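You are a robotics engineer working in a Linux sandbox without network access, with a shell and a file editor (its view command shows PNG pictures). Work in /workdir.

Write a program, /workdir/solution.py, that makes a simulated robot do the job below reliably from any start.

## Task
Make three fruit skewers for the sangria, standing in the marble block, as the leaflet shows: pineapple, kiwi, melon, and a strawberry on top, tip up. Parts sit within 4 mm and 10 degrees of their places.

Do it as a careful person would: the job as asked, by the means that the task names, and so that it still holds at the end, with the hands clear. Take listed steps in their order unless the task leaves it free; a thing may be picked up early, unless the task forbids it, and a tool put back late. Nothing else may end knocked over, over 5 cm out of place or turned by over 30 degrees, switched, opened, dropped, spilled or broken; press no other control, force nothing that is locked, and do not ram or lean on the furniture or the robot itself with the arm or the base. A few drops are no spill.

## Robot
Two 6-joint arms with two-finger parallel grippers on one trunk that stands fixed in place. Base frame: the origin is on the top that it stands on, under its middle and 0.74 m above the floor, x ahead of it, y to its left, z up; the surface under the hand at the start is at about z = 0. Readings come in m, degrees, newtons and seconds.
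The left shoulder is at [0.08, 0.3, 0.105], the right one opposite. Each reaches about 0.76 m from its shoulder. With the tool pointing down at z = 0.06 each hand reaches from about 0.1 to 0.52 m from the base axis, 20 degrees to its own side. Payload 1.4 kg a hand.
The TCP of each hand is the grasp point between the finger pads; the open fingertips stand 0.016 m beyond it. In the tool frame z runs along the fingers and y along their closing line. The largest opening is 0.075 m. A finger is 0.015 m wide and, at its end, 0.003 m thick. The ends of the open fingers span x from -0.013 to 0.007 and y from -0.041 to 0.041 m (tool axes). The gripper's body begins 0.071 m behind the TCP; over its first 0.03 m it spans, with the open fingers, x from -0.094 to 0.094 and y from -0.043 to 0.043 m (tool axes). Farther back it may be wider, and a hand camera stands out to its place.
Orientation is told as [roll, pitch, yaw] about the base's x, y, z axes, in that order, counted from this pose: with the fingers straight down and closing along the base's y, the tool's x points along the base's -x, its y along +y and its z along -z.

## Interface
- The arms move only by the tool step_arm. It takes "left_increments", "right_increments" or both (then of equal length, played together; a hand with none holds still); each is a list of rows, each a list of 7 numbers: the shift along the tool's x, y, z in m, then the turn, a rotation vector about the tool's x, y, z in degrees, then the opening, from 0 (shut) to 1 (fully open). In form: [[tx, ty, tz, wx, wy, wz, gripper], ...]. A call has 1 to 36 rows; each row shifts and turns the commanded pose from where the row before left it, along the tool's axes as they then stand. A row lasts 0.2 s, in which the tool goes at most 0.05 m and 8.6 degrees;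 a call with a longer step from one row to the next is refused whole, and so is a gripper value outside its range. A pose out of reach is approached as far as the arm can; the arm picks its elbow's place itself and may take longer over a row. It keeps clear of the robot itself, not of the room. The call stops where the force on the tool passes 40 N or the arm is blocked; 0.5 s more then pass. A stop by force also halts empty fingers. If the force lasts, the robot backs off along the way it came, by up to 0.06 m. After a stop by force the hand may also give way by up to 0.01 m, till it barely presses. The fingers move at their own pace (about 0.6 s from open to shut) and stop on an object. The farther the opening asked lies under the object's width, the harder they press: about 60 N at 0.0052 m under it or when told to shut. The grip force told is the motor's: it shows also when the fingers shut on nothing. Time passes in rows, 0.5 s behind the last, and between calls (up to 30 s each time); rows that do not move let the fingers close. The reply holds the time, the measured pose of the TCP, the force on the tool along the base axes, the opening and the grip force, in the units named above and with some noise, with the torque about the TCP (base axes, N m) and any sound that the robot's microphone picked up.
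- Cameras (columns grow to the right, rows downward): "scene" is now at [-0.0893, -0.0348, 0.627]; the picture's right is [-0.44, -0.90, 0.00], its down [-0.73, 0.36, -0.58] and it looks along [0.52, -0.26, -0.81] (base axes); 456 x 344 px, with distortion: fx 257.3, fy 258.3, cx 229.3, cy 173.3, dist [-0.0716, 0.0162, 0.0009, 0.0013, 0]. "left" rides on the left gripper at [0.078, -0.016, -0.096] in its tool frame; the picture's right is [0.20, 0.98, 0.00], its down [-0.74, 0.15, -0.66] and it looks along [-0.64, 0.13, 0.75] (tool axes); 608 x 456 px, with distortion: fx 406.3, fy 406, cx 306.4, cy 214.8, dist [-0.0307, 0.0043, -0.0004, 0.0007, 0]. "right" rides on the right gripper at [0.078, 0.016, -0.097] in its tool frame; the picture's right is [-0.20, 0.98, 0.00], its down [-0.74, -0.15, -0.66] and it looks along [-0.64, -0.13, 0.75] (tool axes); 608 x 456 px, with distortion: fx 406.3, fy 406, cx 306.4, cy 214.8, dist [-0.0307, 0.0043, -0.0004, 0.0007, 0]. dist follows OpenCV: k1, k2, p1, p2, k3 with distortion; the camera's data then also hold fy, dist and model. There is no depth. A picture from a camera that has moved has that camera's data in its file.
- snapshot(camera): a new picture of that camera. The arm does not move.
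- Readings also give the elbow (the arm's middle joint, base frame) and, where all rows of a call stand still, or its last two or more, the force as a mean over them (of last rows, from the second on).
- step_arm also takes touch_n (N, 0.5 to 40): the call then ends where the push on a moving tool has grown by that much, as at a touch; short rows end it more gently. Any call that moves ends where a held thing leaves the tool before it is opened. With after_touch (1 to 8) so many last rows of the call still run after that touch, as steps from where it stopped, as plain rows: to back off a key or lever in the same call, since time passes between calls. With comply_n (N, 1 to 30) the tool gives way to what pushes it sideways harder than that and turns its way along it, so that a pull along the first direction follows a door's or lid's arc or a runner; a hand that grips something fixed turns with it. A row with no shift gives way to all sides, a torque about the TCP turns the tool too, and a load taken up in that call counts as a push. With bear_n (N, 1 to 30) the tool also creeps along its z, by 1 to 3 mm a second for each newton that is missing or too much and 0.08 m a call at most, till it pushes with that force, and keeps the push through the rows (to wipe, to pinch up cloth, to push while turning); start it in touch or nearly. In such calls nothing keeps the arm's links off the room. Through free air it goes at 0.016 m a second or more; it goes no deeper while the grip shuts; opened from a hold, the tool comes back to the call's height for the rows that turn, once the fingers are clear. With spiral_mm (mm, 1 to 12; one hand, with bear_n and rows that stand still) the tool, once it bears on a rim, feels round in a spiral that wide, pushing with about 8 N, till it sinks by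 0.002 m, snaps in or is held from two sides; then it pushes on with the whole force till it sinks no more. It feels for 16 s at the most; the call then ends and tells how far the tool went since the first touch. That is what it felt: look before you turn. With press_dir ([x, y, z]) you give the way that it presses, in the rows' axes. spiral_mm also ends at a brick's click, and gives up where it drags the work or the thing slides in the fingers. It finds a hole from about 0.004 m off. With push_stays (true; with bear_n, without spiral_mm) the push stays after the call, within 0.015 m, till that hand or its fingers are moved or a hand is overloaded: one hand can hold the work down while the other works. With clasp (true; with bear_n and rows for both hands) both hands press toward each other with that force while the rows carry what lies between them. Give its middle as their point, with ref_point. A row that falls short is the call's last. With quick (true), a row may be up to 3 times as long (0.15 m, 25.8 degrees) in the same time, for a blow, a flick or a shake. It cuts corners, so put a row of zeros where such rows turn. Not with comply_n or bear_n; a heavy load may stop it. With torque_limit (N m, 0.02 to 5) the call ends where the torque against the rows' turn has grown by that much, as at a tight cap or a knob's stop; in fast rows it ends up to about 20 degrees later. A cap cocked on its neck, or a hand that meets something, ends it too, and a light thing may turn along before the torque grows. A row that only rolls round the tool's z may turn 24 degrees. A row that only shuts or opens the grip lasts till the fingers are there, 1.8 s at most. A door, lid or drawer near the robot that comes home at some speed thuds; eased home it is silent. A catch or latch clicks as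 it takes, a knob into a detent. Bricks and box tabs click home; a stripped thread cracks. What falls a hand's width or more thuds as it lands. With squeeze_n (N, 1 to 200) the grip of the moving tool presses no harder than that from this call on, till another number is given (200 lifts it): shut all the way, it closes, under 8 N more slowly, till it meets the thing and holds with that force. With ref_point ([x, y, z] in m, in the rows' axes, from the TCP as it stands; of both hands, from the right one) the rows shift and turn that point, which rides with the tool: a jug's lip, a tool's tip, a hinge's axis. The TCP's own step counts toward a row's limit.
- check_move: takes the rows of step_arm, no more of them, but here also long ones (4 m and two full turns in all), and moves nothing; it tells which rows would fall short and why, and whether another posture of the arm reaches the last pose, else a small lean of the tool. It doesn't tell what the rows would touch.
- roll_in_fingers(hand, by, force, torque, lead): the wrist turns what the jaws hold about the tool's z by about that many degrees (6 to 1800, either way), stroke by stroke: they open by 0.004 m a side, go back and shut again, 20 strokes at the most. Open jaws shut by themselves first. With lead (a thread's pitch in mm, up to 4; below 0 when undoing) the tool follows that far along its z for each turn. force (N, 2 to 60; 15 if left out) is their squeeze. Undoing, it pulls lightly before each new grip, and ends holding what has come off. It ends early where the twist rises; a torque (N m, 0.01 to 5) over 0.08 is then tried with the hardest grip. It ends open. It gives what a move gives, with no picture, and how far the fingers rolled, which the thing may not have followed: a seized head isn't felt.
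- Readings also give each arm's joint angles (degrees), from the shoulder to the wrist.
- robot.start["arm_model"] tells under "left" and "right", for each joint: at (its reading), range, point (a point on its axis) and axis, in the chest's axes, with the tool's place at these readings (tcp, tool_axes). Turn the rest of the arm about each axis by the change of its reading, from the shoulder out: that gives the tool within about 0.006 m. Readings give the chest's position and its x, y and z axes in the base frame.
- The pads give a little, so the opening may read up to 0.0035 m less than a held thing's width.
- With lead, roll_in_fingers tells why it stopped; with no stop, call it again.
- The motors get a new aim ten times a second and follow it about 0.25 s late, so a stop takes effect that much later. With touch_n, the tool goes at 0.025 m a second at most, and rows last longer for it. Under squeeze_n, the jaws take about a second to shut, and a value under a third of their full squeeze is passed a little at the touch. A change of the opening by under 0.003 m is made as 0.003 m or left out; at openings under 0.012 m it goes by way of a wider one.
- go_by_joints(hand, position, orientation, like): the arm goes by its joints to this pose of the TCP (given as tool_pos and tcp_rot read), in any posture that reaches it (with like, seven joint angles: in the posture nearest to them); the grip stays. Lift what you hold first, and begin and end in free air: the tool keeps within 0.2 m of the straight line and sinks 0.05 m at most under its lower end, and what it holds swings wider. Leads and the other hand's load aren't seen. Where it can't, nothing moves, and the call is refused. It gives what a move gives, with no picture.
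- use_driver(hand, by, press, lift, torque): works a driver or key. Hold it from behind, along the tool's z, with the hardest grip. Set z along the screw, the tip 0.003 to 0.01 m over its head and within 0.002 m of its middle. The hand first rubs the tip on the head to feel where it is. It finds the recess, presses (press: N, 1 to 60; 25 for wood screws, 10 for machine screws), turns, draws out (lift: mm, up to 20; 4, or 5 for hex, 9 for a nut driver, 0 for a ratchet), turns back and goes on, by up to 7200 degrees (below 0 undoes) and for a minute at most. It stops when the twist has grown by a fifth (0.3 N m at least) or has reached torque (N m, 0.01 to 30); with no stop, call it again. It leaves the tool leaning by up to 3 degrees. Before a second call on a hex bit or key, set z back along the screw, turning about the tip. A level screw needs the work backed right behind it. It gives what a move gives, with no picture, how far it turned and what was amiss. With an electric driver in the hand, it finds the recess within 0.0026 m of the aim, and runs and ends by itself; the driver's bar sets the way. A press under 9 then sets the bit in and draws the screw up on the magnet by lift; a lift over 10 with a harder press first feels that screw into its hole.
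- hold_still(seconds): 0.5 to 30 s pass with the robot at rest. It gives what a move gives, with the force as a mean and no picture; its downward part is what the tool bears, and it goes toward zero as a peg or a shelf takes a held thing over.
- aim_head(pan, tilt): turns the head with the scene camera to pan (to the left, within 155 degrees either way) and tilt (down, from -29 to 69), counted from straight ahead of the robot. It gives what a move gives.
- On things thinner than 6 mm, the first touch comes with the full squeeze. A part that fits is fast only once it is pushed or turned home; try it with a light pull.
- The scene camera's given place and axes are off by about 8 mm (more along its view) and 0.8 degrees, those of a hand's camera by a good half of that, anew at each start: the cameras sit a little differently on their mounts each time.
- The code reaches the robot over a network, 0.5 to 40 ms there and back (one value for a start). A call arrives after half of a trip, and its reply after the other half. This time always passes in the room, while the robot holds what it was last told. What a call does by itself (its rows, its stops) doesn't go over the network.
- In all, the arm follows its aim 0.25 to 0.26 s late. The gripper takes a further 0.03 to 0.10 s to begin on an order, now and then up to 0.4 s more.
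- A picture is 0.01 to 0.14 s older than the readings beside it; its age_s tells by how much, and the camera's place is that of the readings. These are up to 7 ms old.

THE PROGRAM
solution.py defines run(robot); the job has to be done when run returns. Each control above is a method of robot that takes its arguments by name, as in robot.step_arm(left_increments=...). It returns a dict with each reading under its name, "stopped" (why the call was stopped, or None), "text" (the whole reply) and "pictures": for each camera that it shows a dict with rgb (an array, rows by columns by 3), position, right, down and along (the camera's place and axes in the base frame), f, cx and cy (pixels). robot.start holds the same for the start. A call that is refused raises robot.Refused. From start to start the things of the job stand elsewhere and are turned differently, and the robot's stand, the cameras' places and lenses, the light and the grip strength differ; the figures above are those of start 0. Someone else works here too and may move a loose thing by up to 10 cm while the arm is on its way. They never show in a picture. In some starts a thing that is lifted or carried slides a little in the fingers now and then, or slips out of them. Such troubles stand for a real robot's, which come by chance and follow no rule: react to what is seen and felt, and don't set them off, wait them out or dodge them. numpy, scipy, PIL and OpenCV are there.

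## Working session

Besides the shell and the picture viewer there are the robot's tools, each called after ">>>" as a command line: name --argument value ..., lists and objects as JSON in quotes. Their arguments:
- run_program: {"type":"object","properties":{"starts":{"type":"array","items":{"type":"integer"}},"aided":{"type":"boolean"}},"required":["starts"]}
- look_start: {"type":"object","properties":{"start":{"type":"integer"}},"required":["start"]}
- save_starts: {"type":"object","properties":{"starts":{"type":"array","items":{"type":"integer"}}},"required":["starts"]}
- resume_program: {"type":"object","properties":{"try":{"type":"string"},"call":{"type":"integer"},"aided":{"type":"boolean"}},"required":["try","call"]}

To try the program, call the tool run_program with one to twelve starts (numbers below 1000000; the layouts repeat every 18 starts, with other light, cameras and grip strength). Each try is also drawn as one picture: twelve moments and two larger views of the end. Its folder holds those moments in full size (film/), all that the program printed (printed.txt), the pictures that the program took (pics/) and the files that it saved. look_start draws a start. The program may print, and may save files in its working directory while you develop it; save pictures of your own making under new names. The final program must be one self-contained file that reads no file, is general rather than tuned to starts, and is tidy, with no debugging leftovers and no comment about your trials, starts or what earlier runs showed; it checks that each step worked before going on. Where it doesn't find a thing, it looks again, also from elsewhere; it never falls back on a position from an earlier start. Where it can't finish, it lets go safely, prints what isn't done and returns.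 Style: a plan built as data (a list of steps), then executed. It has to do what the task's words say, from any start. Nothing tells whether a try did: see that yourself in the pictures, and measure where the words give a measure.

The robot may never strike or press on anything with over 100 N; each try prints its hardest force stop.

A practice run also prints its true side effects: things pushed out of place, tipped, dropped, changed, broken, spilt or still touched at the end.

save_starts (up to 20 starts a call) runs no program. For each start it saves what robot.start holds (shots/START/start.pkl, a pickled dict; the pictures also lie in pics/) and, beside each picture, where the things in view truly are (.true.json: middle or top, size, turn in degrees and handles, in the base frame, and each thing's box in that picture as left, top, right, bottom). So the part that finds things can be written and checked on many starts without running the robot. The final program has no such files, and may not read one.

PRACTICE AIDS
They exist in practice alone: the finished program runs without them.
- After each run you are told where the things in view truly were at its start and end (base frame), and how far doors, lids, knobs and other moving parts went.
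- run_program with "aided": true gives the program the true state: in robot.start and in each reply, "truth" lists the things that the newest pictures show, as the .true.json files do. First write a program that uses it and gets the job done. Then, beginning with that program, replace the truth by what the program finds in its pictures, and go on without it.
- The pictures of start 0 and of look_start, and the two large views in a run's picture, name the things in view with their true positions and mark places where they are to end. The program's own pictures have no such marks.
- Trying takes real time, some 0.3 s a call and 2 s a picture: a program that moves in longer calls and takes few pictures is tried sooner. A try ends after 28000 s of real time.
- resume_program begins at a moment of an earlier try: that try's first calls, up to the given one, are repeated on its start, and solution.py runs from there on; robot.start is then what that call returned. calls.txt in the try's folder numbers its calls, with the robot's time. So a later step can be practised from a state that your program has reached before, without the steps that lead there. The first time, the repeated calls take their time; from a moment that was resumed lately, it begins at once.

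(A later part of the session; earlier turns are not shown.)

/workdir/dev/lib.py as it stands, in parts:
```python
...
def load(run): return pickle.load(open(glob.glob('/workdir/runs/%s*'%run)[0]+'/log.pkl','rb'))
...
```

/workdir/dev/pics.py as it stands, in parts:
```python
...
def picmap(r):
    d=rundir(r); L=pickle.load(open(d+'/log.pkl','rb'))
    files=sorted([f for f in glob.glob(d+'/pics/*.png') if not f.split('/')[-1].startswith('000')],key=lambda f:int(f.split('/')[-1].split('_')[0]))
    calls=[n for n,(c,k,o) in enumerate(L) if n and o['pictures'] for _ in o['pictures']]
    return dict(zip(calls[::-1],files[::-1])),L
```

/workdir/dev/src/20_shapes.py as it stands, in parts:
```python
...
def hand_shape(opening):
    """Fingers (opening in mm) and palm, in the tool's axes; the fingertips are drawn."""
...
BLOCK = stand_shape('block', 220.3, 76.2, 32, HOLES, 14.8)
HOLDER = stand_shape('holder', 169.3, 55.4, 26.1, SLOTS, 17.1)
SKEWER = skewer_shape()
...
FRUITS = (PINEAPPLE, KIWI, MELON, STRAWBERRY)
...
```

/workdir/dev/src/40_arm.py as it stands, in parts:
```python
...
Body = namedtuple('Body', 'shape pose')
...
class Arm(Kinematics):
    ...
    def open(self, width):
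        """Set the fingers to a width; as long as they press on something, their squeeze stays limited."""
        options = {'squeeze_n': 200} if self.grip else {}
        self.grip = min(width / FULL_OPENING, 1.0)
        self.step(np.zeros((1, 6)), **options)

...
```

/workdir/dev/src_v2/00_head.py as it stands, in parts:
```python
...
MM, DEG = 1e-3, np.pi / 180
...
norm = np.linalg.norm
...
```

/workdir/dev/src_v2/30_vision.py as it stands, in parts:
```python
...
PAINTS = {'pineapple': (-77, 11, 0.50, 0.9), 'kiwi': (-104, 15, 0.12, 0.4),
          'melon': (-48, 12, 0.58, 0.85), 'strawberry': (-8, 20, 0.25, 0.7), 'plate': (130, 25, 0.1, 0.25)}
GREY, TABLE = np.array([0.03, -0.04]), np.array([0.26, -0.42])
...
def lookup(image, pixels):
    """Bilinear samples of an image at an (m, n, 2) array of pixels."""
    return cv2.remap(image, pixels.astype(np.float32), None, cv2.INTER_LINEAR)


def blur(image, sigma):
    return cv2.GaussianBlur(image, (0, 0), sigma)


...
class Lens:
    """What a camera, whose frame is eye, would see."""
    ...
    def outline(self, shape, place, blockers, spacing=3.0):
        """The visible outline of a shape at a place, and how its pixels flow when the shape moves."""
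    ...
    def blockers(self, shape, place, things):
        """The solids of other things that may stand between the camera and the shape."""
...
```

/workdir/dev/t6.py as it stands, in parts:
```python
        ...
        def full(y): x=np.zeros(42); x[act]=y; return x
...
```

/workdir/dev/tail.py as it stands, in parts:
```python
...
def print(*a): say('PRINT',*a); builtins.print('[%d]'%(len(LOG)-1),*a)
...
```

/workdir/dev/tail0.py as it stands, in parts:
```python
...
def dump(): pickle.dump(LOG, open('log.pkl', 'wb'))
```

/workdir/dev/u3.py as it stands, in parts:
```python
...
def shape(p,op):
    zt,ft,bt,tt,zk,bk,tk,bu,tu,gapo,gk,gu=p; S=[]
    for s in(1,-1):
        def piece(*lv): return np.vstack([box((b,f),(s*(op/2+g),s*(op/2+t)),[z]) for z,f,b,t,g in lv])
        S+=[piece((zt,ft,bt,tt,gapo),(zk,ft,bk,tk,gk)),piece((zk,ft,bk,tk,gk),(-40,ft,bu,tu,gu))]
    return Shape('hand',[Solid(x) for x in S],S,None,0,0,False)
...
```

```bash
cd /workdir; cat dev/src/70_job.py; cat dev/tail.py; cat dev/build.sh
```

```text
# ---------------------------------------------------------------- the job

# The pad point (tool axes) meets the thing's axis at this height; tilts are the tool's lean from that axis.
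Grasp = namedtuple('Grasp', 'pad height tilts best_tilt force doubt')
FRUIT_GRASP = Grasp(np.array([0, 0, 10 * MM]), 11 * MM, np.arange(0, 49, 6) * DEG, 27 * DEG, 4,
                    spread(0.8, 0.3, 0.6, 1.5, 2.5, 2))
SKEWER_GRASP = Grasp(np.array([-3 * MM, 0, 8 * MM]), 94 * MM, np.arange(8, 39, 5) * DEG, 12 * DEG, 20,
                     spread(2.5, 0.3, 0.6, 1.5, 3, 2))
HOVER, CLOSE, ENGAGED = 10 * MM, 4 * MM, -7 * MM
YAWS = np.r_[-90:-30:15, -32, -25:26:5, 32, 45:91:15] * DEG
PICK_YAWS = np.r_[-115:-30:17, -20:21:10, 30:116:17] * DEG
ANY_TILTS = np.arange(-36, 49, 6) * DEG


def grasp_of(shape):
    return SKEWER_GRASP if shape is SKEWER else FRUIT_GRASP


def hand_on(shape, yaw, tilt):
    """Pose(s) of the tool in the frame of the thing that it holds."""
    grasp = grasp_of(shape)
    return rigid(pointing(yaw, tilt), grasp.height * UP) @ pose(-grasp.pad)


def approach(shape, tool):
    """Where the tool starts from to take a thing: level and in the fingers' plane for a skewer, else along the fingers."""
    return pose(0.05 * np.cross(UP, tool[..., :3, 1])) @ tool if shape is SKEWER else tool @ pose(-0.075 * UP)


def lifted(shape, tool):
    return pose((0.032 if shape is SKEWER else 0.045) * UP) @ tool


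def opening_for(shape):
    return shape.width + (0.03 if shape is SKEWER else 0.022)


def twist_for(shape, yaw):
    """The turn that sets a square part, threaded at a yaw, in line with the block, and the depth that it takes."""
    off = wrap(-yaw, np.pi / 2) * (not shape.round)
    twist = off - np.clip(off, -2 * DEG, 2 * DEG)
    return twist, np.minimum(-2 * ENGAGED + 0.12 * abs(twist), 0.075)


class Job(Scene):
    """The skills. Each one checks its result, and can be begun again from where a failure left things."""

    def seat(self, shape, hole):
        """Where a part goes: what carries it, the axis in that frame, and the heights of the rim and of its place."""
        if shape is SKEWER:
            return self.block, pose((HOLES[hole] * MM, 0, 0)), BLOCK.height, HOLE_FLOOR
        skewer, *beneath = self.stacks[hole]
        return skewer, np.eye(4), SKEWER.height, COLLAR + sum(fruit.shape.height for fruit in beneath)

    def reaches(self, arm, thing, tools):
        """Readings (approach, lifted, at the thing) and costs of taking a thing up, or setting it down, by tool poses."""
        poses = np.stack([approach(thing.shape, tools), lifted(thing.shape, tools), tools], 1)
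        return self.space(arm, opening_for(thing.shape), without=[thing]).rate(poses, 7 * MM)

    def pickups(self, arm, thing, tilts):
        """Yaws, and the readings and costs (tilts by yaws) of taking a thing up."""
        shape, place = thing.shape, thing.pose
        natural = heading((place[:3, 3] - arm.shoulder) @ place[:3, :3])
        yaws = natural + PICK_YAWS if shape.round else natural - wrap(natural, np.pi / 2) + np.array([-90, 0, 90]) * DEG
        q, costs = self.reaches(arm, thing, place @ hand_on(shape, *np.reshape(np.meshgrid(yaws, tilts), (2, -1))))
        return yaws, q[:, 0].reshape(len(tilts), -1, 6), costs.reshape(len(tilts), -1)

    def deliveries(self, arm, shape, hole, grips):
        """Yaws, and the readings and costs (grips by yaws) of bringing a part, held by each grip, to its seat."""
        base, axis, rim, place = self.seat(shape, hole)
        frame = base.pose @ axis
        yaws = heading((frame[:3, 3] - arm.shoulder) @ frame[:3, :3]) - heading(grips[0, :3, 2]) + YAWS
        twist, depth = twist_for(shape, yaws)
        if shape is SKEWER:
            stations = [(2 * HOVER, yaws), (0, yaws), (place - rim, yaws)]
        else:
            stations = [(HOVER, yaws), (ENGAGED, yaws), ((ENGAGED - depth) / 2, yaws + twist / 2), (-depth, yaws + twist)]
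        places = [pose(np.outer(rim + height, UP), np.outer(yaw, UP)) for height, yaw in stations]
        poses = frame @ np.stack(places, 1) @ grips[:, None, None]
        q, costs = self.space(arm, shape.width + 0.014, without=[arm.load]).rate(poses.reshape(-1, len(places), 4, 4), 7 * MM)
        return yaws, q[:, 0], costs.reshape(len(grips), -1) + 4 * abs(twist)

    def efforts(self, shape, things, holes):
        """Costs (arms by holes by things by tilts) of bringing things to holes in one go."""
        grasp, costs = grasp_of(shape), []
        for arm in self.arms:
            up = np.array([self.pickups(arm, thing, grasp.tilts)[2].min(1) for thing in things])
            down = np.array([self.deliveries(arm, shape, hole, hand_on(shape, 0, grasp.tilts))[2].min(1) for hole in holes])
            bother = 2 * (not arm.calibrated) + 0.3 * (abs(arm.q - PARKED).max() < 5 * DEG)
            costs.append(up + down[:, None] + ((grasp.tilts - grasp.best_tilt) / (14 * DEG)) ** 2 + bother)
        return self.varied(np.array(costs))

    def choose(self, shape, hole):
        """The arm, part and tilt for this hole that leave the most for the holes still to come; None if there are none."""
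        things, level = self.spare(shape), len(self.stacks[hole])
        holes = [hole] + [other for other, stack in enumerate(self.stacks) if other != hole and len(stack) == level]
        costs = self.efforts(shape, things, holes)
        table = costs.min((0, 3)).clip(max=100)
        table[0] = 1.1 * table[0] - 200
        pick = linear_sum_assignment(table)[1][0]
        side, tilt = np.unravel_index(costs[:, 0, pick].argmin(), costs[:, 0, pick].shape)
        if np.isfinite(costs[side, 0, pick, tilt]):
            return self.arms[side], things[pick], grasp_of(shape).tilts[tilt]

    def free_spots(self, shape):
        """Where a part may be set down: empty slots of the holder, or places from which fruit was taken."""
        spots = [self.holder.pose @ pose((x * MM, 0, SLOT_FLOOR)) for x in SLOTS] if shape is SKEWER else self.vacated
        taken = [thing.pose[:3, 3] for thing in self.things() if thing is not self.holder]
        return [spot for spot in spots if cdist([spot[:3, 3]], taken).min() > 0.04]

    def relocate(self, shape, hole):
        """Move a part that cannot be brought to a hole in one go to a spot from which it can."""
        things, spots = self.spare(shape), [Body(shape, spot) for spot in self.free_spots(shape)]
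        if not spots:
            raise Trouble(f'no {shape.name} can be brought there')
        onward, costs = self.efforts(shape, spots, [hole]).min((0, 1, 3)), []
        for arm in self.arms:
            up, down = (np.array([self.pickups(arm, body, ANY_TILTS)[2].min(1) for body in group]) for group in (things, spots))
            costs.append(up[:, None] + down + onward[:, None] + (ANY_TILTS / (30 * DEG) - 0.5) ** 2)
        costs = self.varied(np.array(costs))
        if np.isinf(costs.min()):
            raise Trouble(f'no {shape.name} can be brought there')
        side, pick, spot, tilt = np.unravel_index(costs.argmin(), costs.shape)
        self.take(self.arms[side], things[pick], ANY_TILTS[tilt])
        self.set_down(self.arms[side], [spots[spot].pose])

    def take(self, arm, thing, tilt):
        """Pick a thing up."""
        shape, grasp = thing.shape, grasp_of(thing.shape)
        self.calibrate(arm)
        arm.open(opening_for(shape))
        yaws, q, costs = self.pickups(arm, thing, [tilt])
        grip = hand_on(shape, yaws[self.go_best(arm, q[0], costs[0])], tilt)
        for _ in range(3):
            self.see(arm, thing, thing.parent or thing)
            start = approach(shape, thing.pose @ grip)
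            if norm(change(arm.pose, start)[:3]) < 6 * MM:
                break
            arm.follow([arm.straight(start)])
        path = arm.straight(thing.pose @ grip)
        if self.space(arm, without=[thing]).clearance(path)[:, 0].min() < 3 * MM:
            raise Trouble(f'something stands too near the {shape.name}')
        arm.follow([path], 0.012)
        arm.settle(thing.pose @ grip, grasp.pad, 1.0 * MM, arm.pose[:3, 1])
        arm.shut(grasp.force)
        if not arm.grips(shape):
            arm.open(opening_for(shape))
            arm.follow([arm.straight(start)], 0.012)
            raise Unseen(thing)
        self.loose.remove(thing)
        if shape is not SKEWER:
            self.vacated.append(pose((*thing.pose[:2, 3], PLATE_FLOOR)))
        arm.hold(thing, grasp)
        arm.follow([arm.straight(lifted(shape, arm.pose))], 0.012)

    def set_down(self, arm, spots):
        """Stand the part in the hand on the handiest of the spots, and let go."""
        part, shape = arm.load, arm.load.shape
        places = (np.reshape(spots, (-1, 1, 4, 4)) @ pose(MM * UP, np.outer(np.arange(0, 360, 10) * DEG, UP))).reshape(-1, 4, 4)
        q, costs = self.reaches(arm, part, places @ inverse(part.value))
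        place = places[self.go_best(arm, q[:, 1], costs)]
        self.look(arm, part)
        above = pose((0.025 if shape is SKEWER else 0.01) * UP) @ place @ inverse(part.value)
        arm.follow([arm.straight(above)], 0.008)
        arm.settle(above, part.value[:3, 3], MM)
        arm.follow([arm.straight(place @ inverse(part.value))], 0.005)
        place = part.pose
        arm.load = None
        arm.open(opening_for(shape))
        if shape is SKEWER:
            part.put(inverse(self.holder.pose) @ place, IN_SLOT, self.holder)
        else:
            part.put(pose((*place[:2, 3], PLATE_FLOOR), heading(place[:3, 0]) * UP), ON_PLATE)
        self.loose.append(part)
        self.withdraw(arm)

    def join(self, arm, hole):
        """Put the part in the hand into its hole or onto its skewer, and let go."""
        part, shape = arm.load, arm.load.shape
        base, axis, rim, place = self.seat(shape, hole)
        if self.unsure(arm, base):
            q, costs = self.deliveries(arm, shape, hole, inverse(part.value)[None])[1:]
            point, tool = carry(base.pose @ axis, 0.05 * UP), arm.tool(q[costs.argmin()])
            self.inspect(arm, [base, part, self.block], point, *arm.bearing(tool, point), 0.27)
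        yaws, q, costs = self.deliveries(arm, shape, hole, inverse(part.value)[None])
        yaw = yaws[self.go_best(arm, q, costs[0])]
        twist, depth = twist_for(shape, yaw)
        ahead = (inverse(base.pose @ axis) @ arm.pose)[:3, 2] * (1, 1, 0)

        def tool_at(height):
            turned = yaw + np.interp(height - rim, (-depth, ENGAGED), (twist, 0))
            return base.pose @ axis @ pose(aim + height * UP, turned * UP) @ inverse(part.value)

        def offset():
            return (inverse(base.pose @ axis) @ part.pose)[:3, 3] - aim - rim * UP

        # The camera judges worst along its line of sight, so a part that does not go on is tried nearer and farther.
        for aim in np.outer((0, -1, 1, -2, 2, -3, 3), ahead / norm(ahead)) * (1.4 if shape is SKEWER else 2.2) * MM:
            self.see(arm, base, part)
            arm.follow([arm.straight(tool_at(rim + CLOSE))], 0.005)
            for _ in range(4):
                arm.settle(tool_at(rim + CLOSE), part.value[:3, 3], 0.5 * MM)
                self.see(arm, base, part)
                if norm(offset()[:2]) < 1.0 * MM and abs(offset()[2] - CLOSE) < 2.5 * MM:
                    break
            else:
                raise Trouble(f'the {shape.name} does not come to rest over its place')
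            above = pose((HOVER - CLOSE) * UP) @ arm.pose
            arm.follow([arm.straight(tool_at(rim + ENGAGED))], 0.004)
            if not self.look(arm, part, base) and offset()[2] < ENGAGED / 2 and norm((offset() + aim / 2)[:2]) < 4 * MM:
                break
            arm.follow([arm.straight(above)], 0.008)
        else:
            raise Trouble(f'the {shape.name} does not go on')
        heights = np.linspace(rim + offset()[2], place + MM, 16)[1:]
        poses = np.array([tool_at(height) for height in heights])[:, None]
        q, costs = self.space(arm, shape.width + 0.014, without=[part]).rate(poses, 6 * MM)
        way_down = q[:np.isfinite(costs).cumprod().sum(), 0]
        if len(way_down):
            arm.follow([way_down], 0.008)
        turned = heading((inverse(base.pose) @ part.pose)[:3, 0])
        arm.load = None
        arm.open(shape.width + 0.014 + 0.016 * (shape is SKEWER))
        part.put(axis @ pose(place * UP, turned * UP * (shape is not SKEWER)), IN_HOLE if shape is SKEWER else ON_SKEWER, base)
        self.stacks[hole].append(part)
        self.withdraw(arm)

    # ---- steps

    def prepare(self):
        """Get the arms out of the way, find everything and learn the errors of the arm that is nearest."""
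        for arm in self.arms:
            if not arm.anchored and abs(arm.q - PARKED).max() > 5 * DEG:
                self.draw_back(arm)
                self.park(arm)
        self.survey()
        if not self.spare(SKEWER):
            self.loose += [Thing(self.belief, SKEWER, pose((x * MM, 0, SLOT_FLOOR)), IN_SLOT, self.holder) for x in SLOTS]
        arm = self.nearest_arm(self.block.point(0))
        self.calibrate(arm)
        self.sight_skewers(arm)
        for shape in FRUITS:
            self.gather(shape, len(HOLES))
        self.order = sorted(range(len(HOLES)), key=lambda hole: -norm(carry(self.block.pose, (HOLES[hole] * MM, 0, 0)) - arm.shoulder))

    def add(self, shape, rank):
        """Add a part to the skewer of this rank, counted from the far end of the block."""
        if len(self.order) <= rank or len(self.stacks[self.order[rank]]) < PARTS.index(shape):
            raise Blocked('what belongs beneath it is missing')
        hole, level = self.order[rank], PARTS.index(shape)
        arm = next((arm for arm in self.arms if arm.load), None)
        if arm and arm.load.shape is not shape:
            raise Blocked(f'the {arm.load.shape.name} is still in the hand')
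        if len(self.stacks[hole]) == level:
            arm = arm or self.fetch(shape, hole)
            self.join(arm, hole)
        part = self.stacks[hole][level]
        arm = arm or self.nearest_arm(part.point(0))
        point = part.point(0.05 * (shape is SKEWER))
        self.inspect(arm, [part, self.stacks[hole][0], self.block], point, arm.bearing(arm.pose, point)[0], 25 * DEG, 0.26)

    def fetch(self, shape, hole):
        """Take up a part for a hole, and tell with which arm."""
        if shape is not SKEWER:
            self.gather(shape, 1)
        if not self.spare(shape):
            raise Trouble(f'no {shape.name} is to be found')
        for _ in range(2):
            choice = self.choose(shape, hole)
            if choice:
                self.take(*choice)
                return choice[0]
            self.relocate(shape, hole)
        raise Trouble(f'no {shape.name} can be brought there')

    def finish(self):
        self.let_go()
        for arm in self.arms:
            self.park(arm)

    def let_go(self):
        for arm in self.arms:
            if arm.load:
                self.set_down(arm, self.free_spots(arm.load.shape))

    def recover(self, trouble):
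        """Bring what is known up to date after a failure; a part that keeps failing is set down, to be taken anew."""
        for arm in self.arms:
            if arm.load and not arm.grips(arm.load.shape):
                self.hints.append((1, arm.load.shape, arm.load.point(0) * (1, 1, 0)))
                arm.load = None
        thing = getattr(trouble, 'thing', None)
        if thing in self.loose and thing.shape is not SKEWER:
            self.loose.remove(thing)
            self.hints.append((1, thing.shape, thing.point(0)))
            self.gather(thing.shape, len(self.spare(thing.shape)) + 1)
        elif thing:
            self.survey()
            arm = next((arm for arm in self.arms if arm.load), self.nearest_arm(self.block.point(0)))
            self.inspect(arm, [self.block], self.block.point(BLOCK.height), distance=0.32)
            self.sight_skewers(arm)
        if self.failures % 3 == 0:
            self.let_go()


Step = namedtuple('Step', 'text skill arguments')
PLAN = ([Step('finding the block, the skewers and the fruit', Job.prepare, ())]
        + [Step(f'{shape.name} {rank + 1}', Job.add, (shape, rank)) for shape in PARTS for rank in range(len(HOLES))]
        + [Step('taking the hands away', Job.finish, ())])
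ATTEMPTS = 6


def carry_out(job, step):
    """Try a step until it has worked, and tell whether it did."""
    job.failures = 0
    while job.failures < ATTEMPTS:
        try:
            step.skill(job, *step.arguments)
            return True
        except Blocked:
            break
        except Trouble as trouble:
            print(f'{step.text}: {trouble}')
            job.failures += 1
            try:
                job.recover(trouble)
            except Trouble as further:
                print(f'{step.text}: {further}')
    return False


def run(robot):
    job = Job(robot)
    undone = [step.text for step in PLAN if not carry_out(job, step)]
    print('Not done: ' + ', '.join(undone) if undone else 'All three skewers are made.')


import pickle,time,traceback,builtins
LOG=[]; OUT=open('log.txt','w'); np.set_printoptions(linewidth=200,suppress=True,precision=1)
def say(*a): builtins.print('%d'%(len(LOG)-1),*a,file=OUT,flush=True)
def print(*a): say('PRINT',*a); builtins.print('[%d]'%(len(LOG)-1),*a)
class Rec:
    def __init__(self, robot):
        self.r = robot; self.start = robot.start; self.Refused = robot.Refused
        LOG.append(('start', {}, robot.start))
    def __getattr__(self, n):
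        f = getattr(self.r, n)
        def g(**k):
            o = f(**k); s=dict(o); s['pictures']={c:{a:b for a,b in d.items() if a!='rgb'} for c,d in o['pictures'].items()}; LOG.append((n, k, s))
            if o['stopped']: say('STOPPED',o['stopped'])
            return o
        return g
LINE=[]; STATES={}; JOB=[]
def _trace(self,thing,fit,surprise,doubt): LINE.append('%s%s %.2f/%d%s c%d'%(thing.shape.name[:2],'' if not doubt.any() else '?',fit.share,fit.edges,'' if thing.shape.name not in PAINTS else ' p%.1f'%fit.paint,surprise))
Scene.trace=_trace
_measure=Scene.measure
def measure(self,picture,thing,doubting=True):
    r=_measure(self,picture,thing,doubting); LINE.append({True:'|',False:'X|',None:thing.shape.name[:2]+' hid|'}[r]); return r
Scene.measure=measure
def state(self,eye):
    return dict(eye=eye.pose,things=[(t.shape.name,t.pose,t.shape.solids[0].points[0,0] if 0 else 0) for t in self.besides(None) if t.shape.name!='arm'],openings=[a.opening for a in self.arms])
_look=Scene.look
def look(self,arm,*w):
    LINE.clear(); r=_look(self,arm,*w); say('  look',arm.side[0],' '.join(LINE),'' if not arm.load else 'H%s %.0f'%((carry(arm.load.value,grasp_of(arm.load.shape).height*UP)-grasp_of(arm.load.shape).pad)/MM,np.degrees(np.arctan2(arm.load.value[0,2],-arm.load.value[2,2])))); LINE.clear(); STATES[len(LOG)-1]=state(self,arm.eye); return r
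Scene.look=look
_disc=Scene.discover
def discover(self,p):
    n=len(self.loose); _disc(self,p); say('  discover',' '.join(LINE),[(t.shape.name[:2],(t.pose[:2,3]/MM).round().tolist()) for t in self.loose[n:]]); LINE.clear(); STATES[len(LOG)-1]=state(self,p.eye)
Scene.discover=discover
def logged(cls,name,after):
    f=getattr(cls,name)
    def g(self,*a,**k):
        n=len(LOG); r=f(self,*a,**k); s=after(self,len(LOG)-n,r,*a)
        if s: say(name,s)
        return r
    setattr(cls,name,g)
logged(Job,'choose',lambda s,n,r,sh,h:'NONE' if not r else '%s hole %d %s at %s tilt %.0f t=%ds'%(sh.name,h,r[0].side,(r[1].pose[:3,3]/MM).round(),r[2]/DEG,time.time()-T0))
logged(Job,'set_down',lambda s,n,r,*a:'done')
logged(Arm,'settle',lambda s,n,r,g,p,*a:'%d calls, left %s'%(n,(carry(g,p)-carry(s.pose,p))/MM))
logged(Arm,'shut',lambda s,n,r,*a:'%s'%[(round(o[s.side+'_opening']/MM,1),o[s.side+'_grasp_force']) for c,k,o in LOG[-n:]])
logged(Scene,'survey',lambda s,n,r:'%s %s'%(s.block.pose[:2,3]/MM,s.holder.pose[:2,3]/MM))
_follow=Arm.follow
def follow(self,legs,*a):
    _follow(self,legs,*a); goal=legs[-1][-1]; say('  move %s %d legs to'%(self.side[0],len(legs)),np.degrees(goal).round(),(self.pose[:3,3]/MM).round(),'off',gap(self.pose,self.tool(goal))[:3]/MM,'F',LOG[-1][2][self.side+'_ft_force'])
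Arm.follow=follow
_init=Scene.__init__
def init(self,robot): _init(self,robot); JOB.append(self)
Scene.__init__=init
_run=run; T0=time.time()
def run(robot):
    try: _run(Rec(robot))
    except Exception: s=traceback.format_exc(); say(s); builtins.print(s[-500:])
    finally:
        say('cpu',time.process_time(),'real',time.time()-T0); pickle.dump(LOG,open('log.pkl','wb')); pickle.dump(STATES,open('states.pkl','wb'))
cd /workdir; cat dev/src/*.py dev/tail.py "$@" > solution.py; python3 -m py_compile solution.py
```

```bash
cd /workdir; ps aux | grep -E "mock|mrand" | head; cat dev/mrand.sh; cat dev/mall.sh; nproc; ls -la /tmp/mr.txt; cat dev/lib.py; cat dev/sheet.py; cat dev/pics.py; ls runs | tail -30
```

```text
agent     6209  0.0  0.1   5260  4188 ?        S    15:28   0:00 bash dev/mrand.sh 32 140
agent     6213  0.0  0.0   5260  2024 ?        S    15:28   0:00 bash dev/mrand.sh 32 140
agent     6768  0.0  0.0   4320  2684 ?        S    15:59   0:00 grep -E mock|mrand
cd /workdir; export OMP_NUM_THREADS=1 OPENBLAS_NUM_THREADS=1; m=$(( ($1+$2)/2 ))
(python3 dev/mrand.py $1 $m > /tmp/r0.txt 2>&1 &  python3 dev/mrand.py $m $2 > /tmp/r1.txt 2>&1; wait); cat /tmp/r0.txt /tmp/r1.txt | grep -v 'All three' | uniq -c | sed 's/^ *1 //' | awk '/ calls /{ if (t) print; t=0; n++; next} {print; t=1} END{print n" layouts"}' | cut -c1-220
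(timeout 550 python3 dev/mock.py 0 1 2 3 4 5 6 7 8 > /tmp/m0.txt 2>&1 &  timeout 550 python3 dev/mock.py 9 10 11 12 13 14 15 16 17 > /tmp/m1.txt 2>&1; wait); cat /tmp/m0.txt /tmp/m1.txt | grep -v 'All three' | uniq | cut -c1-250
2
-rw-r--r-- 1 agent agent 0 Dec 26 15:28 /tmp/mr.txt
import glob,pickle,time,sys
for _f in sorted(glob.glob('/workdir/dev/src/*.py')): exec(compile(open(_f).read(),_f,'exec'))
np.set_printoptions(linewidth=200,suppress=True,precision=2)
NAMES={'marble skewer block':BLOCK,'skewer':SKEWER,'pineapple chunk':PINEAPPLE,'kiwi round':KIWI,'melon ball':MELON,'hulled strawberry':STRAWBERRY,'drying rack':HOLDER}
def load(run): return pickle.load(open(glob.glob('/workdir/runs/%s*'%run)[0]+'/log.pkl','rb'))
def tpose(t): return pose(np.array(t['centre'])-[0,0,t['size'][2]/2],(0,0,t['yaw']*DEG))
def overlay(pic,items,scale=2,gamma=.8):
    im=cv2.resize((255*(pic.rgb.clip(0,255)/255)**gamma).astype(np.uint8)[...,::-1],None,fx=scale,fy=scale,interpolation=cv2.INTER_CUBIC)
    for px,col in items:
        for p in px: cv2.circle(im,tuple(int(round(v)) for v in ((p+.5)*scale-.5)*16),int(10*scale/2),col,-1,cv2.LINE_AA,4)
    return im
def tile(ims,cols,out='/workdir/v/a.png'):
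    h=max(i.shape[0] for i in ims); w=max(i.shape[1] for i in ims)
    ims=[np.pad(i,((0,h-i.shape[0]),(0,w-i.shape[1]),(0,0))) for i in ims]
    while len(ims)%cols: ims.append(ims[0]*0)
    cv2.imwrite(out,np.vstack([np.hstack(ims[i:i+cols]) for i in range(0,len(ims),cols)]))
def plot(series,xl,yl,size=(620,150),title=''):
    im=np.full((size[1],size[0],3),255,np.uint8); f=lambda x,y:(int((x-xl[0])/(xl[1]-xl[0])*size[0]),int((yl[1]-y)/(yl[1]-yl[0])*size[1]))
    for v in np.arange(np.ceil(yl[0]*2)/2,yl[1],.5 if yl[1]<3 else 2): cv2.line(im,f(xl[0],v),f(xl[1],v),(120,)*3 if v==0 else (215,)*3)
    if xl[1]<10:
        for v in np.arange(np.ceil(xl[0]*2)/2,xl[1],.5): cv2.line(im,f(v,yl[0]),f(v,yl[1]),(120,)*3 if v==0 else (215,)*3)
    for x,y,c,r in series: cv2.circle(im,f(x,y),r,c,-1)
    cv2.rectangle(im,(0,0),(size[0]-1,size[1]-1),(0,0,0)); cv2.putText(im,title,(4,14),0,.5,(0,0,0)); return im
exec(open('/workdir/dev/lib.py').read()); exec(open('/workdir/dev/pics.py').read())
# sheet.py RUN cols scale [o] [cX0,Y0,X1,Y1] calls...
run,cols,sc=sys.argv[1],int(sys.argv[2]),float(sys.argv[3]); M,L=picmap(run); rest=sys.argv[4:]
S=pickle.load(open(rundir(run)+'/states.pkl','rb')) if 'o' in rest else {}
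crop=[list(map(int,a[1:].split(','))) for a in rest if a[0]=='c']
calls=[]
for a in rest:
    if a[0].isdigit():
        lo,hi=map(int,(a.split('-')*2)[:2]); calls+=[n for n in sorted(M) if lo<=n<=hi]
SH={s.name:s for s in (BLOCK,HOLDER,SKEWER,*FRUITS)}
class E_: pass
ims=[]
for n in calls:
    im=cv2.imread(M[n]); cam=list(L[n][2]['pictures'])[0]; d=dict(L[n][2]['pictures'][cam],rgb=im)
    im=cv2.resize(im,None,fx=sc,fy=sc,interpolation=cv2.INTER_AREA if sc<1 else cv2.INTER_CUBIC)
    if n in S:
        e=E_(); e.pose=S[n]['eye']; lens=Lens(d,e); ops=iter(S[n]['openings'])
        for name,P,_ in S[n]['things']:
            sh=hand_shape(round(next(ops)/MM,1)) if name=='hand' else SH[name]
            for p in lens.outline(sh,P,[],6).pixels: cv2.circle(im,tuple(int(round(v)) for v in ((p+.5)*sc-.5)*16),12,(255,255,0),-1,cv2.LINE_AA,4)
    if cam!='scene': im=im[::-1,::-1].copy()
    if crop: x0,y0,x1,y1=[int(v*sc) for v in crop[0]]; im=im[y0:y1,x0:x1].copy()
    cv2.putText(im,str(n),(4,14),0,0.5,(0,255,255),1); ims.append(im)
tile(ims,cols)
import glob,pickle,cv2,numpy as np,sys
def rundir(r): return sorted(glob.glob('/workdir/runs/%s*'%r))[0]
def picmap(r):
    d=rundir(r); L=pickle.load(open(d+'/log.pkl','rb'))
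    files=sorted([f for f in glob.glob(d+'/pics/*.png') if not f.split('/')[-1].startswith('000')],key=lambda f:int(f.split('/')[-1].split('_')[0]))
    calls=[n for n,(c,k,o) in enumerate(L) if n and o['pictures'] for _ in o['pictures']]
    return dict(zip(calls[::-1],files[::-1])),L
017_start44
017_start48
017_start50
017_start51
017_start52
018_start42
019_start54
019_start55
019_start56
019_start57
019_start58
019_start60
019_start63
019_start66
019_start68
019_start69
019_start70
019_start71
020_start59
020_start61
020_start62
020_start64
020_start65
020_start67
020_start72
020_start74
020_start75
020_start78
020_start81
020_start89
```

```bash
cd /workdir; cat dev/mock.py; ls dev; ls shots | head -80
```

```text
exec(open('/workdir/dev/lib.py').read())
import json
class Mock:
    Refused=ValueError
    def __init__(s,n):
        s.start=pickle.load(open(f'/workdir/shots/{n}/start.pkl','rb')); T={}
        for f in glob.glob(f'/workdir/shots/{n}/pics/*.true.json'):
            for t in json.load(open(f))['things']: T[(t['name'],tuple(t['centre']))]=t
        s.truth=list(T.values()); s.calls=s.pics=s.rows=0
def mstep(self,rows,**k):
    r=self.robot; r.calls+=1; r.rows+=len(rows)
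    self.opening=self.grip*FULL_OPENING or self.want-MM; self.squeeze=10
    self.hand.shape=hand_shape(round(self.opening/MM,1))
def msend(self,commands):
    self.anchored=True; self.robot.calls+=1+len(commands)//36; self.robot.rows+=len(commands)
def mturn(self,t): self.robot.calls+=1; self.passed(self.q+t)
Arm.anchor=lambda s:setattr(s,"anchored",True); Arm.step=mstep; Arm.send=msend; Arm.nudge=mturn; Arm.catch_up=lambda *a:0
def msurvey(self):
    for a in self.arms: self.park(a)
    if self.block: return
    T=self.robot.truth
    self.block=Thing(self.belief,BLOCK,tpose([t for t in T if NAMES.get(t['name']) is BLOCK][0]),ON_TABLE)
    c=np.array(sorted([t['centre'] for t in T if t['name']=='skewer'],key=lambda c:c[1]))
    self.holder=Thing(self.belief,HOLDER,pose(c[1]*(1,1,0),heading(c[2]-c[0])*UP),ON_TABLE)
    self.all=[(NAMES[t['name']],tpose(t)) for t in T if NAMES.get(t['name']) in FRUITS] if 0 else [(NAMES[t['name']],tpose(t)) for t in T if any(NAMES.get(t['name']) is f for f in FRUITS)]
    for sh in FRUITS:   # hidden ones: put a stand-in on a free grid place of the nearest plate
        while sum(a is sh for a,_ in self.all)<3:
            P=np.array([p[:3,3] for _,p in self.all]); D=cdist(P,P); cand=[P[a]+P[b]-P[c] for a in range(len(P)) for b in range(len(P)) for c in range(len(P)) if max(D[a,c],D[b,c])<.09 and .09<D[a,b]<.12]
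            cand=[c for c in cand if cdist([c],P).min()>.05]; self.all.append((sh,pose(cand[0])))
    self.hints=[(1,sh,p[:3,3]) for sh,p in self.all]; self.wall=max(t.pose[0,3] for t in self.things())+.03
def mlook(self,arm,*w):
    self.robot.pics+=1; self.picture=arm; d=arm.robot.start['pictures'][arm.side]; pic=Picture.__new__(Picture); pic.eye=arm.eye; pic.dist=np.array(d['dist']); pic.focal=np.array([d['f']]*2); pic.middle=np.array([d['cx'],d['cy']]); pic.size=np.array([608,456])
    others=[o for a in self.arms for o in(a.hand,a.load) if o]+self.things()
    for t in w[:1]:
        o=pic.outline(t.shape,t.pose,pic.blockers(t.shape,t.pose,[x for x in others if x is not t]))
        if len(o.pixels)<30: print('   little seen',t.shape.name,len(o.pixels))
    return []
def mdisc(self,arm):
    for sh,p in self.all[:]:
        v=carry(inverse(arm.eye.pose),p[:3,3])
        if abs(v[0]/v[2])<.7 and abs(v[1]/v[2])<.5 and norm(v)<.45: self.loose.append(Thing(self.belief,sh,p,ON_PLATE)); self.all=[x for x in self.all if x[1] is not p]
    self.wall=max(t.pose[0,3] for t in self.things())+.03
Job.glance=lambda *a:0; Job.unsure=lambda *a:False; Job.survey=msurvey; Job.look=mlook; Job.discover=mdisc
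_take=Job.take; _open=Arm.open; V='-v' in sys.argv; NOTE=[]
def mtake(self,arm,thing,tilt):
    arm.want=thing.shape.width; NOTE.append('%s%s%d'%(arm.side[0].upper(),thing.shape.name[:2],round(tilt/DEG))); _take(self,arm,thing,tilt)
def mopen(self,w):
    pass
    _open(self,w)
Job.take=mtake; Arm.open=mopen
if __name__=='__main__':
  for n in [int(a) for a in sys.argv[1:] if a.isdigit()]:
    r=Mock(n); t0=time.time(); NOTE.clear(); run(r); print(n,'calls',r.calls,'pics',r.pics,'rows',r.rows,'%.0fs'%(time.time()-t0),' '.join(NOTE),flush=True)
base.py
blockfits.pkl
build.sh
cam.py
e1.py
e2.py
e3.py
e4.py
e5.py
e6.py
ed.py
fingers.pkl
kin.py
lib.py
m1.py
m2.py
m3.py
m9.py
m9b.py
m9c.py
mall.sh
mock.py
mrand.py
mrand.sh
pics.py
q1.py
q2.py
q3.py
resp.pkl
s1.py
s2.py
s3.py
s4.py
s5.py
shapefit.py
sheet.py
src
src_v1
src_v2
stat.py
t1.py
t10.py
t11.py
t12.py
t2.py
t3.py
t4.py
t5.py
t6.py
t7.py
t8.py
t9.py
tail.py
tail0.py
u1.py
u2.py
u3.py
u4.py
u5.py
u6.py
u7.py
w1.py
w2.py
w3.py
w4.py
w5.py
w6.py
w7.py
w8.py
w9.py
x_base.py
x_grip.py
x_self.py
0
1
10
11
12
13
14
15
16
17
2
3
4
5
6
7
8
9
```

```bash
cd /workdir; cat /tmp/r0.txt /tmp/r1.txt | grep -v 'All three' | uniq -c | sed 's/^ *1 //' | awk '/ calls /{ if (t) print; t=0; n++; next} {print; t=1} END{print n" layouts"}' | cut -c1-220; cat dev/mrand.py; ls runs; cp -r dev/src dev/src_v3
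```

```text
      3 pineapple 3: the left arm cannot get there
56 block [228. 242.] -21 calls 250 29s Lsk18 Lsk18 Lsk18 Lpi18 Lpi24 Lpi24 Lpi12 Rpi48 Lki30 Lki24 Lki36 Lme24 Lme24 Lme30 Lst30 Lst24 Lst36
   little seen block 27
62 block [286.  -1.] -9 calls 242 31s Rsk23 Rsk23 Lsk23 Lpi30 Lpi24 Rpi36 Rki24 Lki30 Lki24 Lme24 Lme24 Lme48 Lst24 Rst24 Rst24
   little seen block 27
87 block [239. -62.] 13 calls 231 29s Lsk23 Lsk28 Rsk13 Rpi30 Rpi24 Rpi24 Rki24 Rki24 Lki24 Lme24 Lme24 Rme24 Rst30 Rst24 Rst24
      3 skewer 3: something stands too near the skewer
92 block [ 315. -292.] -2 calls 217 42s Rsk18 Rsk18 Rsk18 Rsk18 Rsk18 Rsk18 Rpi30 Rpi18 Rpi24 Rki24 Rki24 Rki24 Rme24 Rme24 Rme24 Rst30 Rst24 Rst30
skewer 2: something stands too near the skewer
strawberry 3: the right arm cannot get there
98 block [ 203. -405.] 1 calls 219 48s Rsk13 Rsk18 Rsk13 Rsk18 Rpi24 Rpi30 Rpi30 Rki24 Rki24 Rki30 Rme24 Rme24 Rme30 Rst30 Rst30 Rst30
      6 pineapple 3: no pineapple can be brought there
Not done: pineapple 3, kiwi 3, melon 3, strawberry 3
100 block [259.  -9.] -33 calls 161 46s Rsk18 Rsk28 Rsk28 Rpi24 Rpi30 Rki24 Rki24 Rme24 Rme30 Rst30 Rst24
   little seen block 28
102 block [272. 137.] -67 calls 215 60s Lsk23 Lsk23 Lsk18 Lpi24 Lpi18 Lpi30 Lki24 Lki30 Lki24 Lme24 Lme24 Lme30 Lst24 Lst30 Lst36
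skewer 2: something stands too near the skewer
104 block [ 240. -371.] 24 calls 213 57s Rsk13 Rsk13 Rsk13 Rsk13 Rpi24 Rpi30 Rpi30 Rki24 Rki30 Rki30 Rme24 Rme24 Rme30 Rst30 Rst24 Rst30
   little seen block 25
110 block [208. -21.] 6 calls 233 31s Lsk23 Lsk23 Lsk23 Lpi24 Lpi24 Lpi24 Lki24 Lki30 Lki24 Lme30 Lme24 Lme30 Lst30 Rst30 Rst30
   little seen block 27
115 block [264. -46.] -17 calls 239 32s Rsk23 Rsk28 Lsk23 Lpi30 Rpi30 Rpi36 Rki24 Lki30 Lki24 Lme30 Lme24 Lme42 Lst30 Rst24 Rst24
   little seen block 27
118 block [282. -37.] -19 calls 240 28s Rsk23 Rsk28 Lsk18 Lpi30 Rpi30 Lpi24 Lki30 Lki30 Lki30 Lme30 Lme24 Lme36 Lst30 Rst24 Rst24
102 layouts
# mock on randomly altered layouts: mrand.py FIRST LAST
import sys; A=sys.argv[1:]; __name__='x'
exec(open('/workdir/dev/mock.py').read())
def altered(seed):
    g=np.random.default_rng(seed)
    while True:
        r=Mock(int(g.choice([0,1,2,3,5,6,7,8,9,10,11,12,13,17]))); T=[dict(t) for t in r.truth if t['name'] in NAMES and t['name']!='drying rack']
        blk=[t for t in T if NAMES[t['name']] is BLOCK][0]
        y=g.uniform(-.42,.25) if g.random()<.6 else blk['centre'][1]+g.uniform(-.04,.04); d=np.array([g.uniform(-.02,.025),y-blk['centre'][1],0])
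        for t in T: t['centre']=np.array(t['centre'])+d; t['yaw']+=g.uniform(0,90)*(t['name']=='pineapple chunk')
        blk['centre']+=g.uniform(-.05,.05,3)*(1,1,0); blk['yaw']+=g.uniform(-25,25)
        B=tpose(blk); P=np.array([t['centre']*(1,1,0) for t in T if t is not blk]); bases=np.array([(.06,.3,0),(.06,-.3,0)])
        if BLOCK.solids[0].distance(carry(inverse(B),P+.01*UP)).min()<.05 or BLOCK.solids[0].distance(carry(inverse(B),bases+.01*UP)).min()<.06: continue
        if cdist(P,bases).min()<.115 or abs(P[:,1]).max()>.67: continue
        r.truth=T; return r,'block %s %.0f'%((blk['centre'][:2]/MM).round(),wrap(blk['yaw'],180))
if A:
  for n in (range(int(A[0]),int(A[1])) if len(A)==2 else map(int,A[0].split(','))):
    r,s=altered(n); t0=time.time(); NOTE.clear(); run(r); print(n,s,'calls',r.calls,'%.0fs'%(time.time()-t0),' '.join(NOTE),flush=True)
002_start1
003_start0
004_start0
005_start13
005_start3
005_start8
006_start8
007_start8
008_start8
009_start8
010_start21
010_start4
011_start18
011_start20
011_start21
011_start26
011_start29
011_start30
011_start31
011_start32
011_start35
012_start8
013_start8
014_start0
014_start14
014_start3
014_start8
015_start0
015_start14
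015_start8
016_start9
017_start37
017_start38
017_start39
017_start40
017_start42
017_start44
017_start48
017_start50
017_start51
017_start52
018_start42
019_start54
019_start55
019_start56
019_start57
019_start58
019_start60
019_start63
019_start66
019_start68
019_start69
019_start70
019_start71
020_start59
020_start61
020_start62
020_start64
020_start65
020_start67
020_start72
020_start74
020_start75
020_start78
020_start81
020_start89
```

```bash
cd /workdir; pkill -f mrand; cat > dev/col.py <<'EOF'
exec(open('/workdir/dev/lib.py').read()); exec(open('/workdir/dev/pics.py').read())
import os
SH={s.name:s for s in (BLOCK,HOLDER,SKEWER,*FRUITS)}
class E_: pass
out=[]
for d in sorted(glob.glob('/workdir/runs/01[4-9]*')+glob.glob('/workdir/runs/02*')):
    run=d.split('/')[-1]
    if not os.path.exists(d+'/states.pkl'): continue
    try: M,L=picmap(run)
    except Exception as e: continue
    S=pickle.load(open(d+'/states.pkl','rb'))
    calls=[n for n in sorted(S) if n in M][6::4]
    for n in calls:
        im=cv2.imread(M[n])[...,::-1]; cam=list(L[n][2]['pictures'])[0]; dd=dict(L[n][2]['pictures'][cam],rgb=im)
        e=E_(); e.pose=S[n]['eye']; lens=Lens(dd,e); ops=iter(S[n]['openings'])
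        bodies=[Body(hand_shape(round(next(ops)/MM,1)) if nm=='hand' else SH[nm],P) for nm,P,_ in S[n]['things']]
        rgb=blur(im.astype(np.float32),.7); logs=np.log(rgb+8); ch=logs[...,::2]-logs[...,1:2]
        c=ch[::4,::4].reshape(-1,2); near=norm(c-TABLE,axis=1)<.25
        tab=np.median(c[near],0) if near.mean()>.1 else np.full(2,np.nan); tl=np.median(rgb[::4,::4].mean(2).ravel()[near]) if near.mean()>.1 else np.nan
        for b in bodies:
            if b.shape.name in PAINTS:
                o=lens.outline(b.shape,b.pose,lens.blockers(b.shape,b.pose,[x for x in bodies if x is not b]),4)
                if len(o.pixels)<30 or len(o.pixels)<.7*o.whole: continue
                core=(o.pixels-3*o.normals)[None]
                v=lookup(ch,core)[0]; l=lookup(rgb,core)[0]
                out.append((run,cam,n,b.shape.name,v,l,tab,tl))
pickle.dump(out,open('/tmp/col.pkl','wb')); print(len(out))
EOF
time python3 dev/col.py
```

```text
1764
real	0m55.004s
user	0m53.360s
sys	0m1.336s
```

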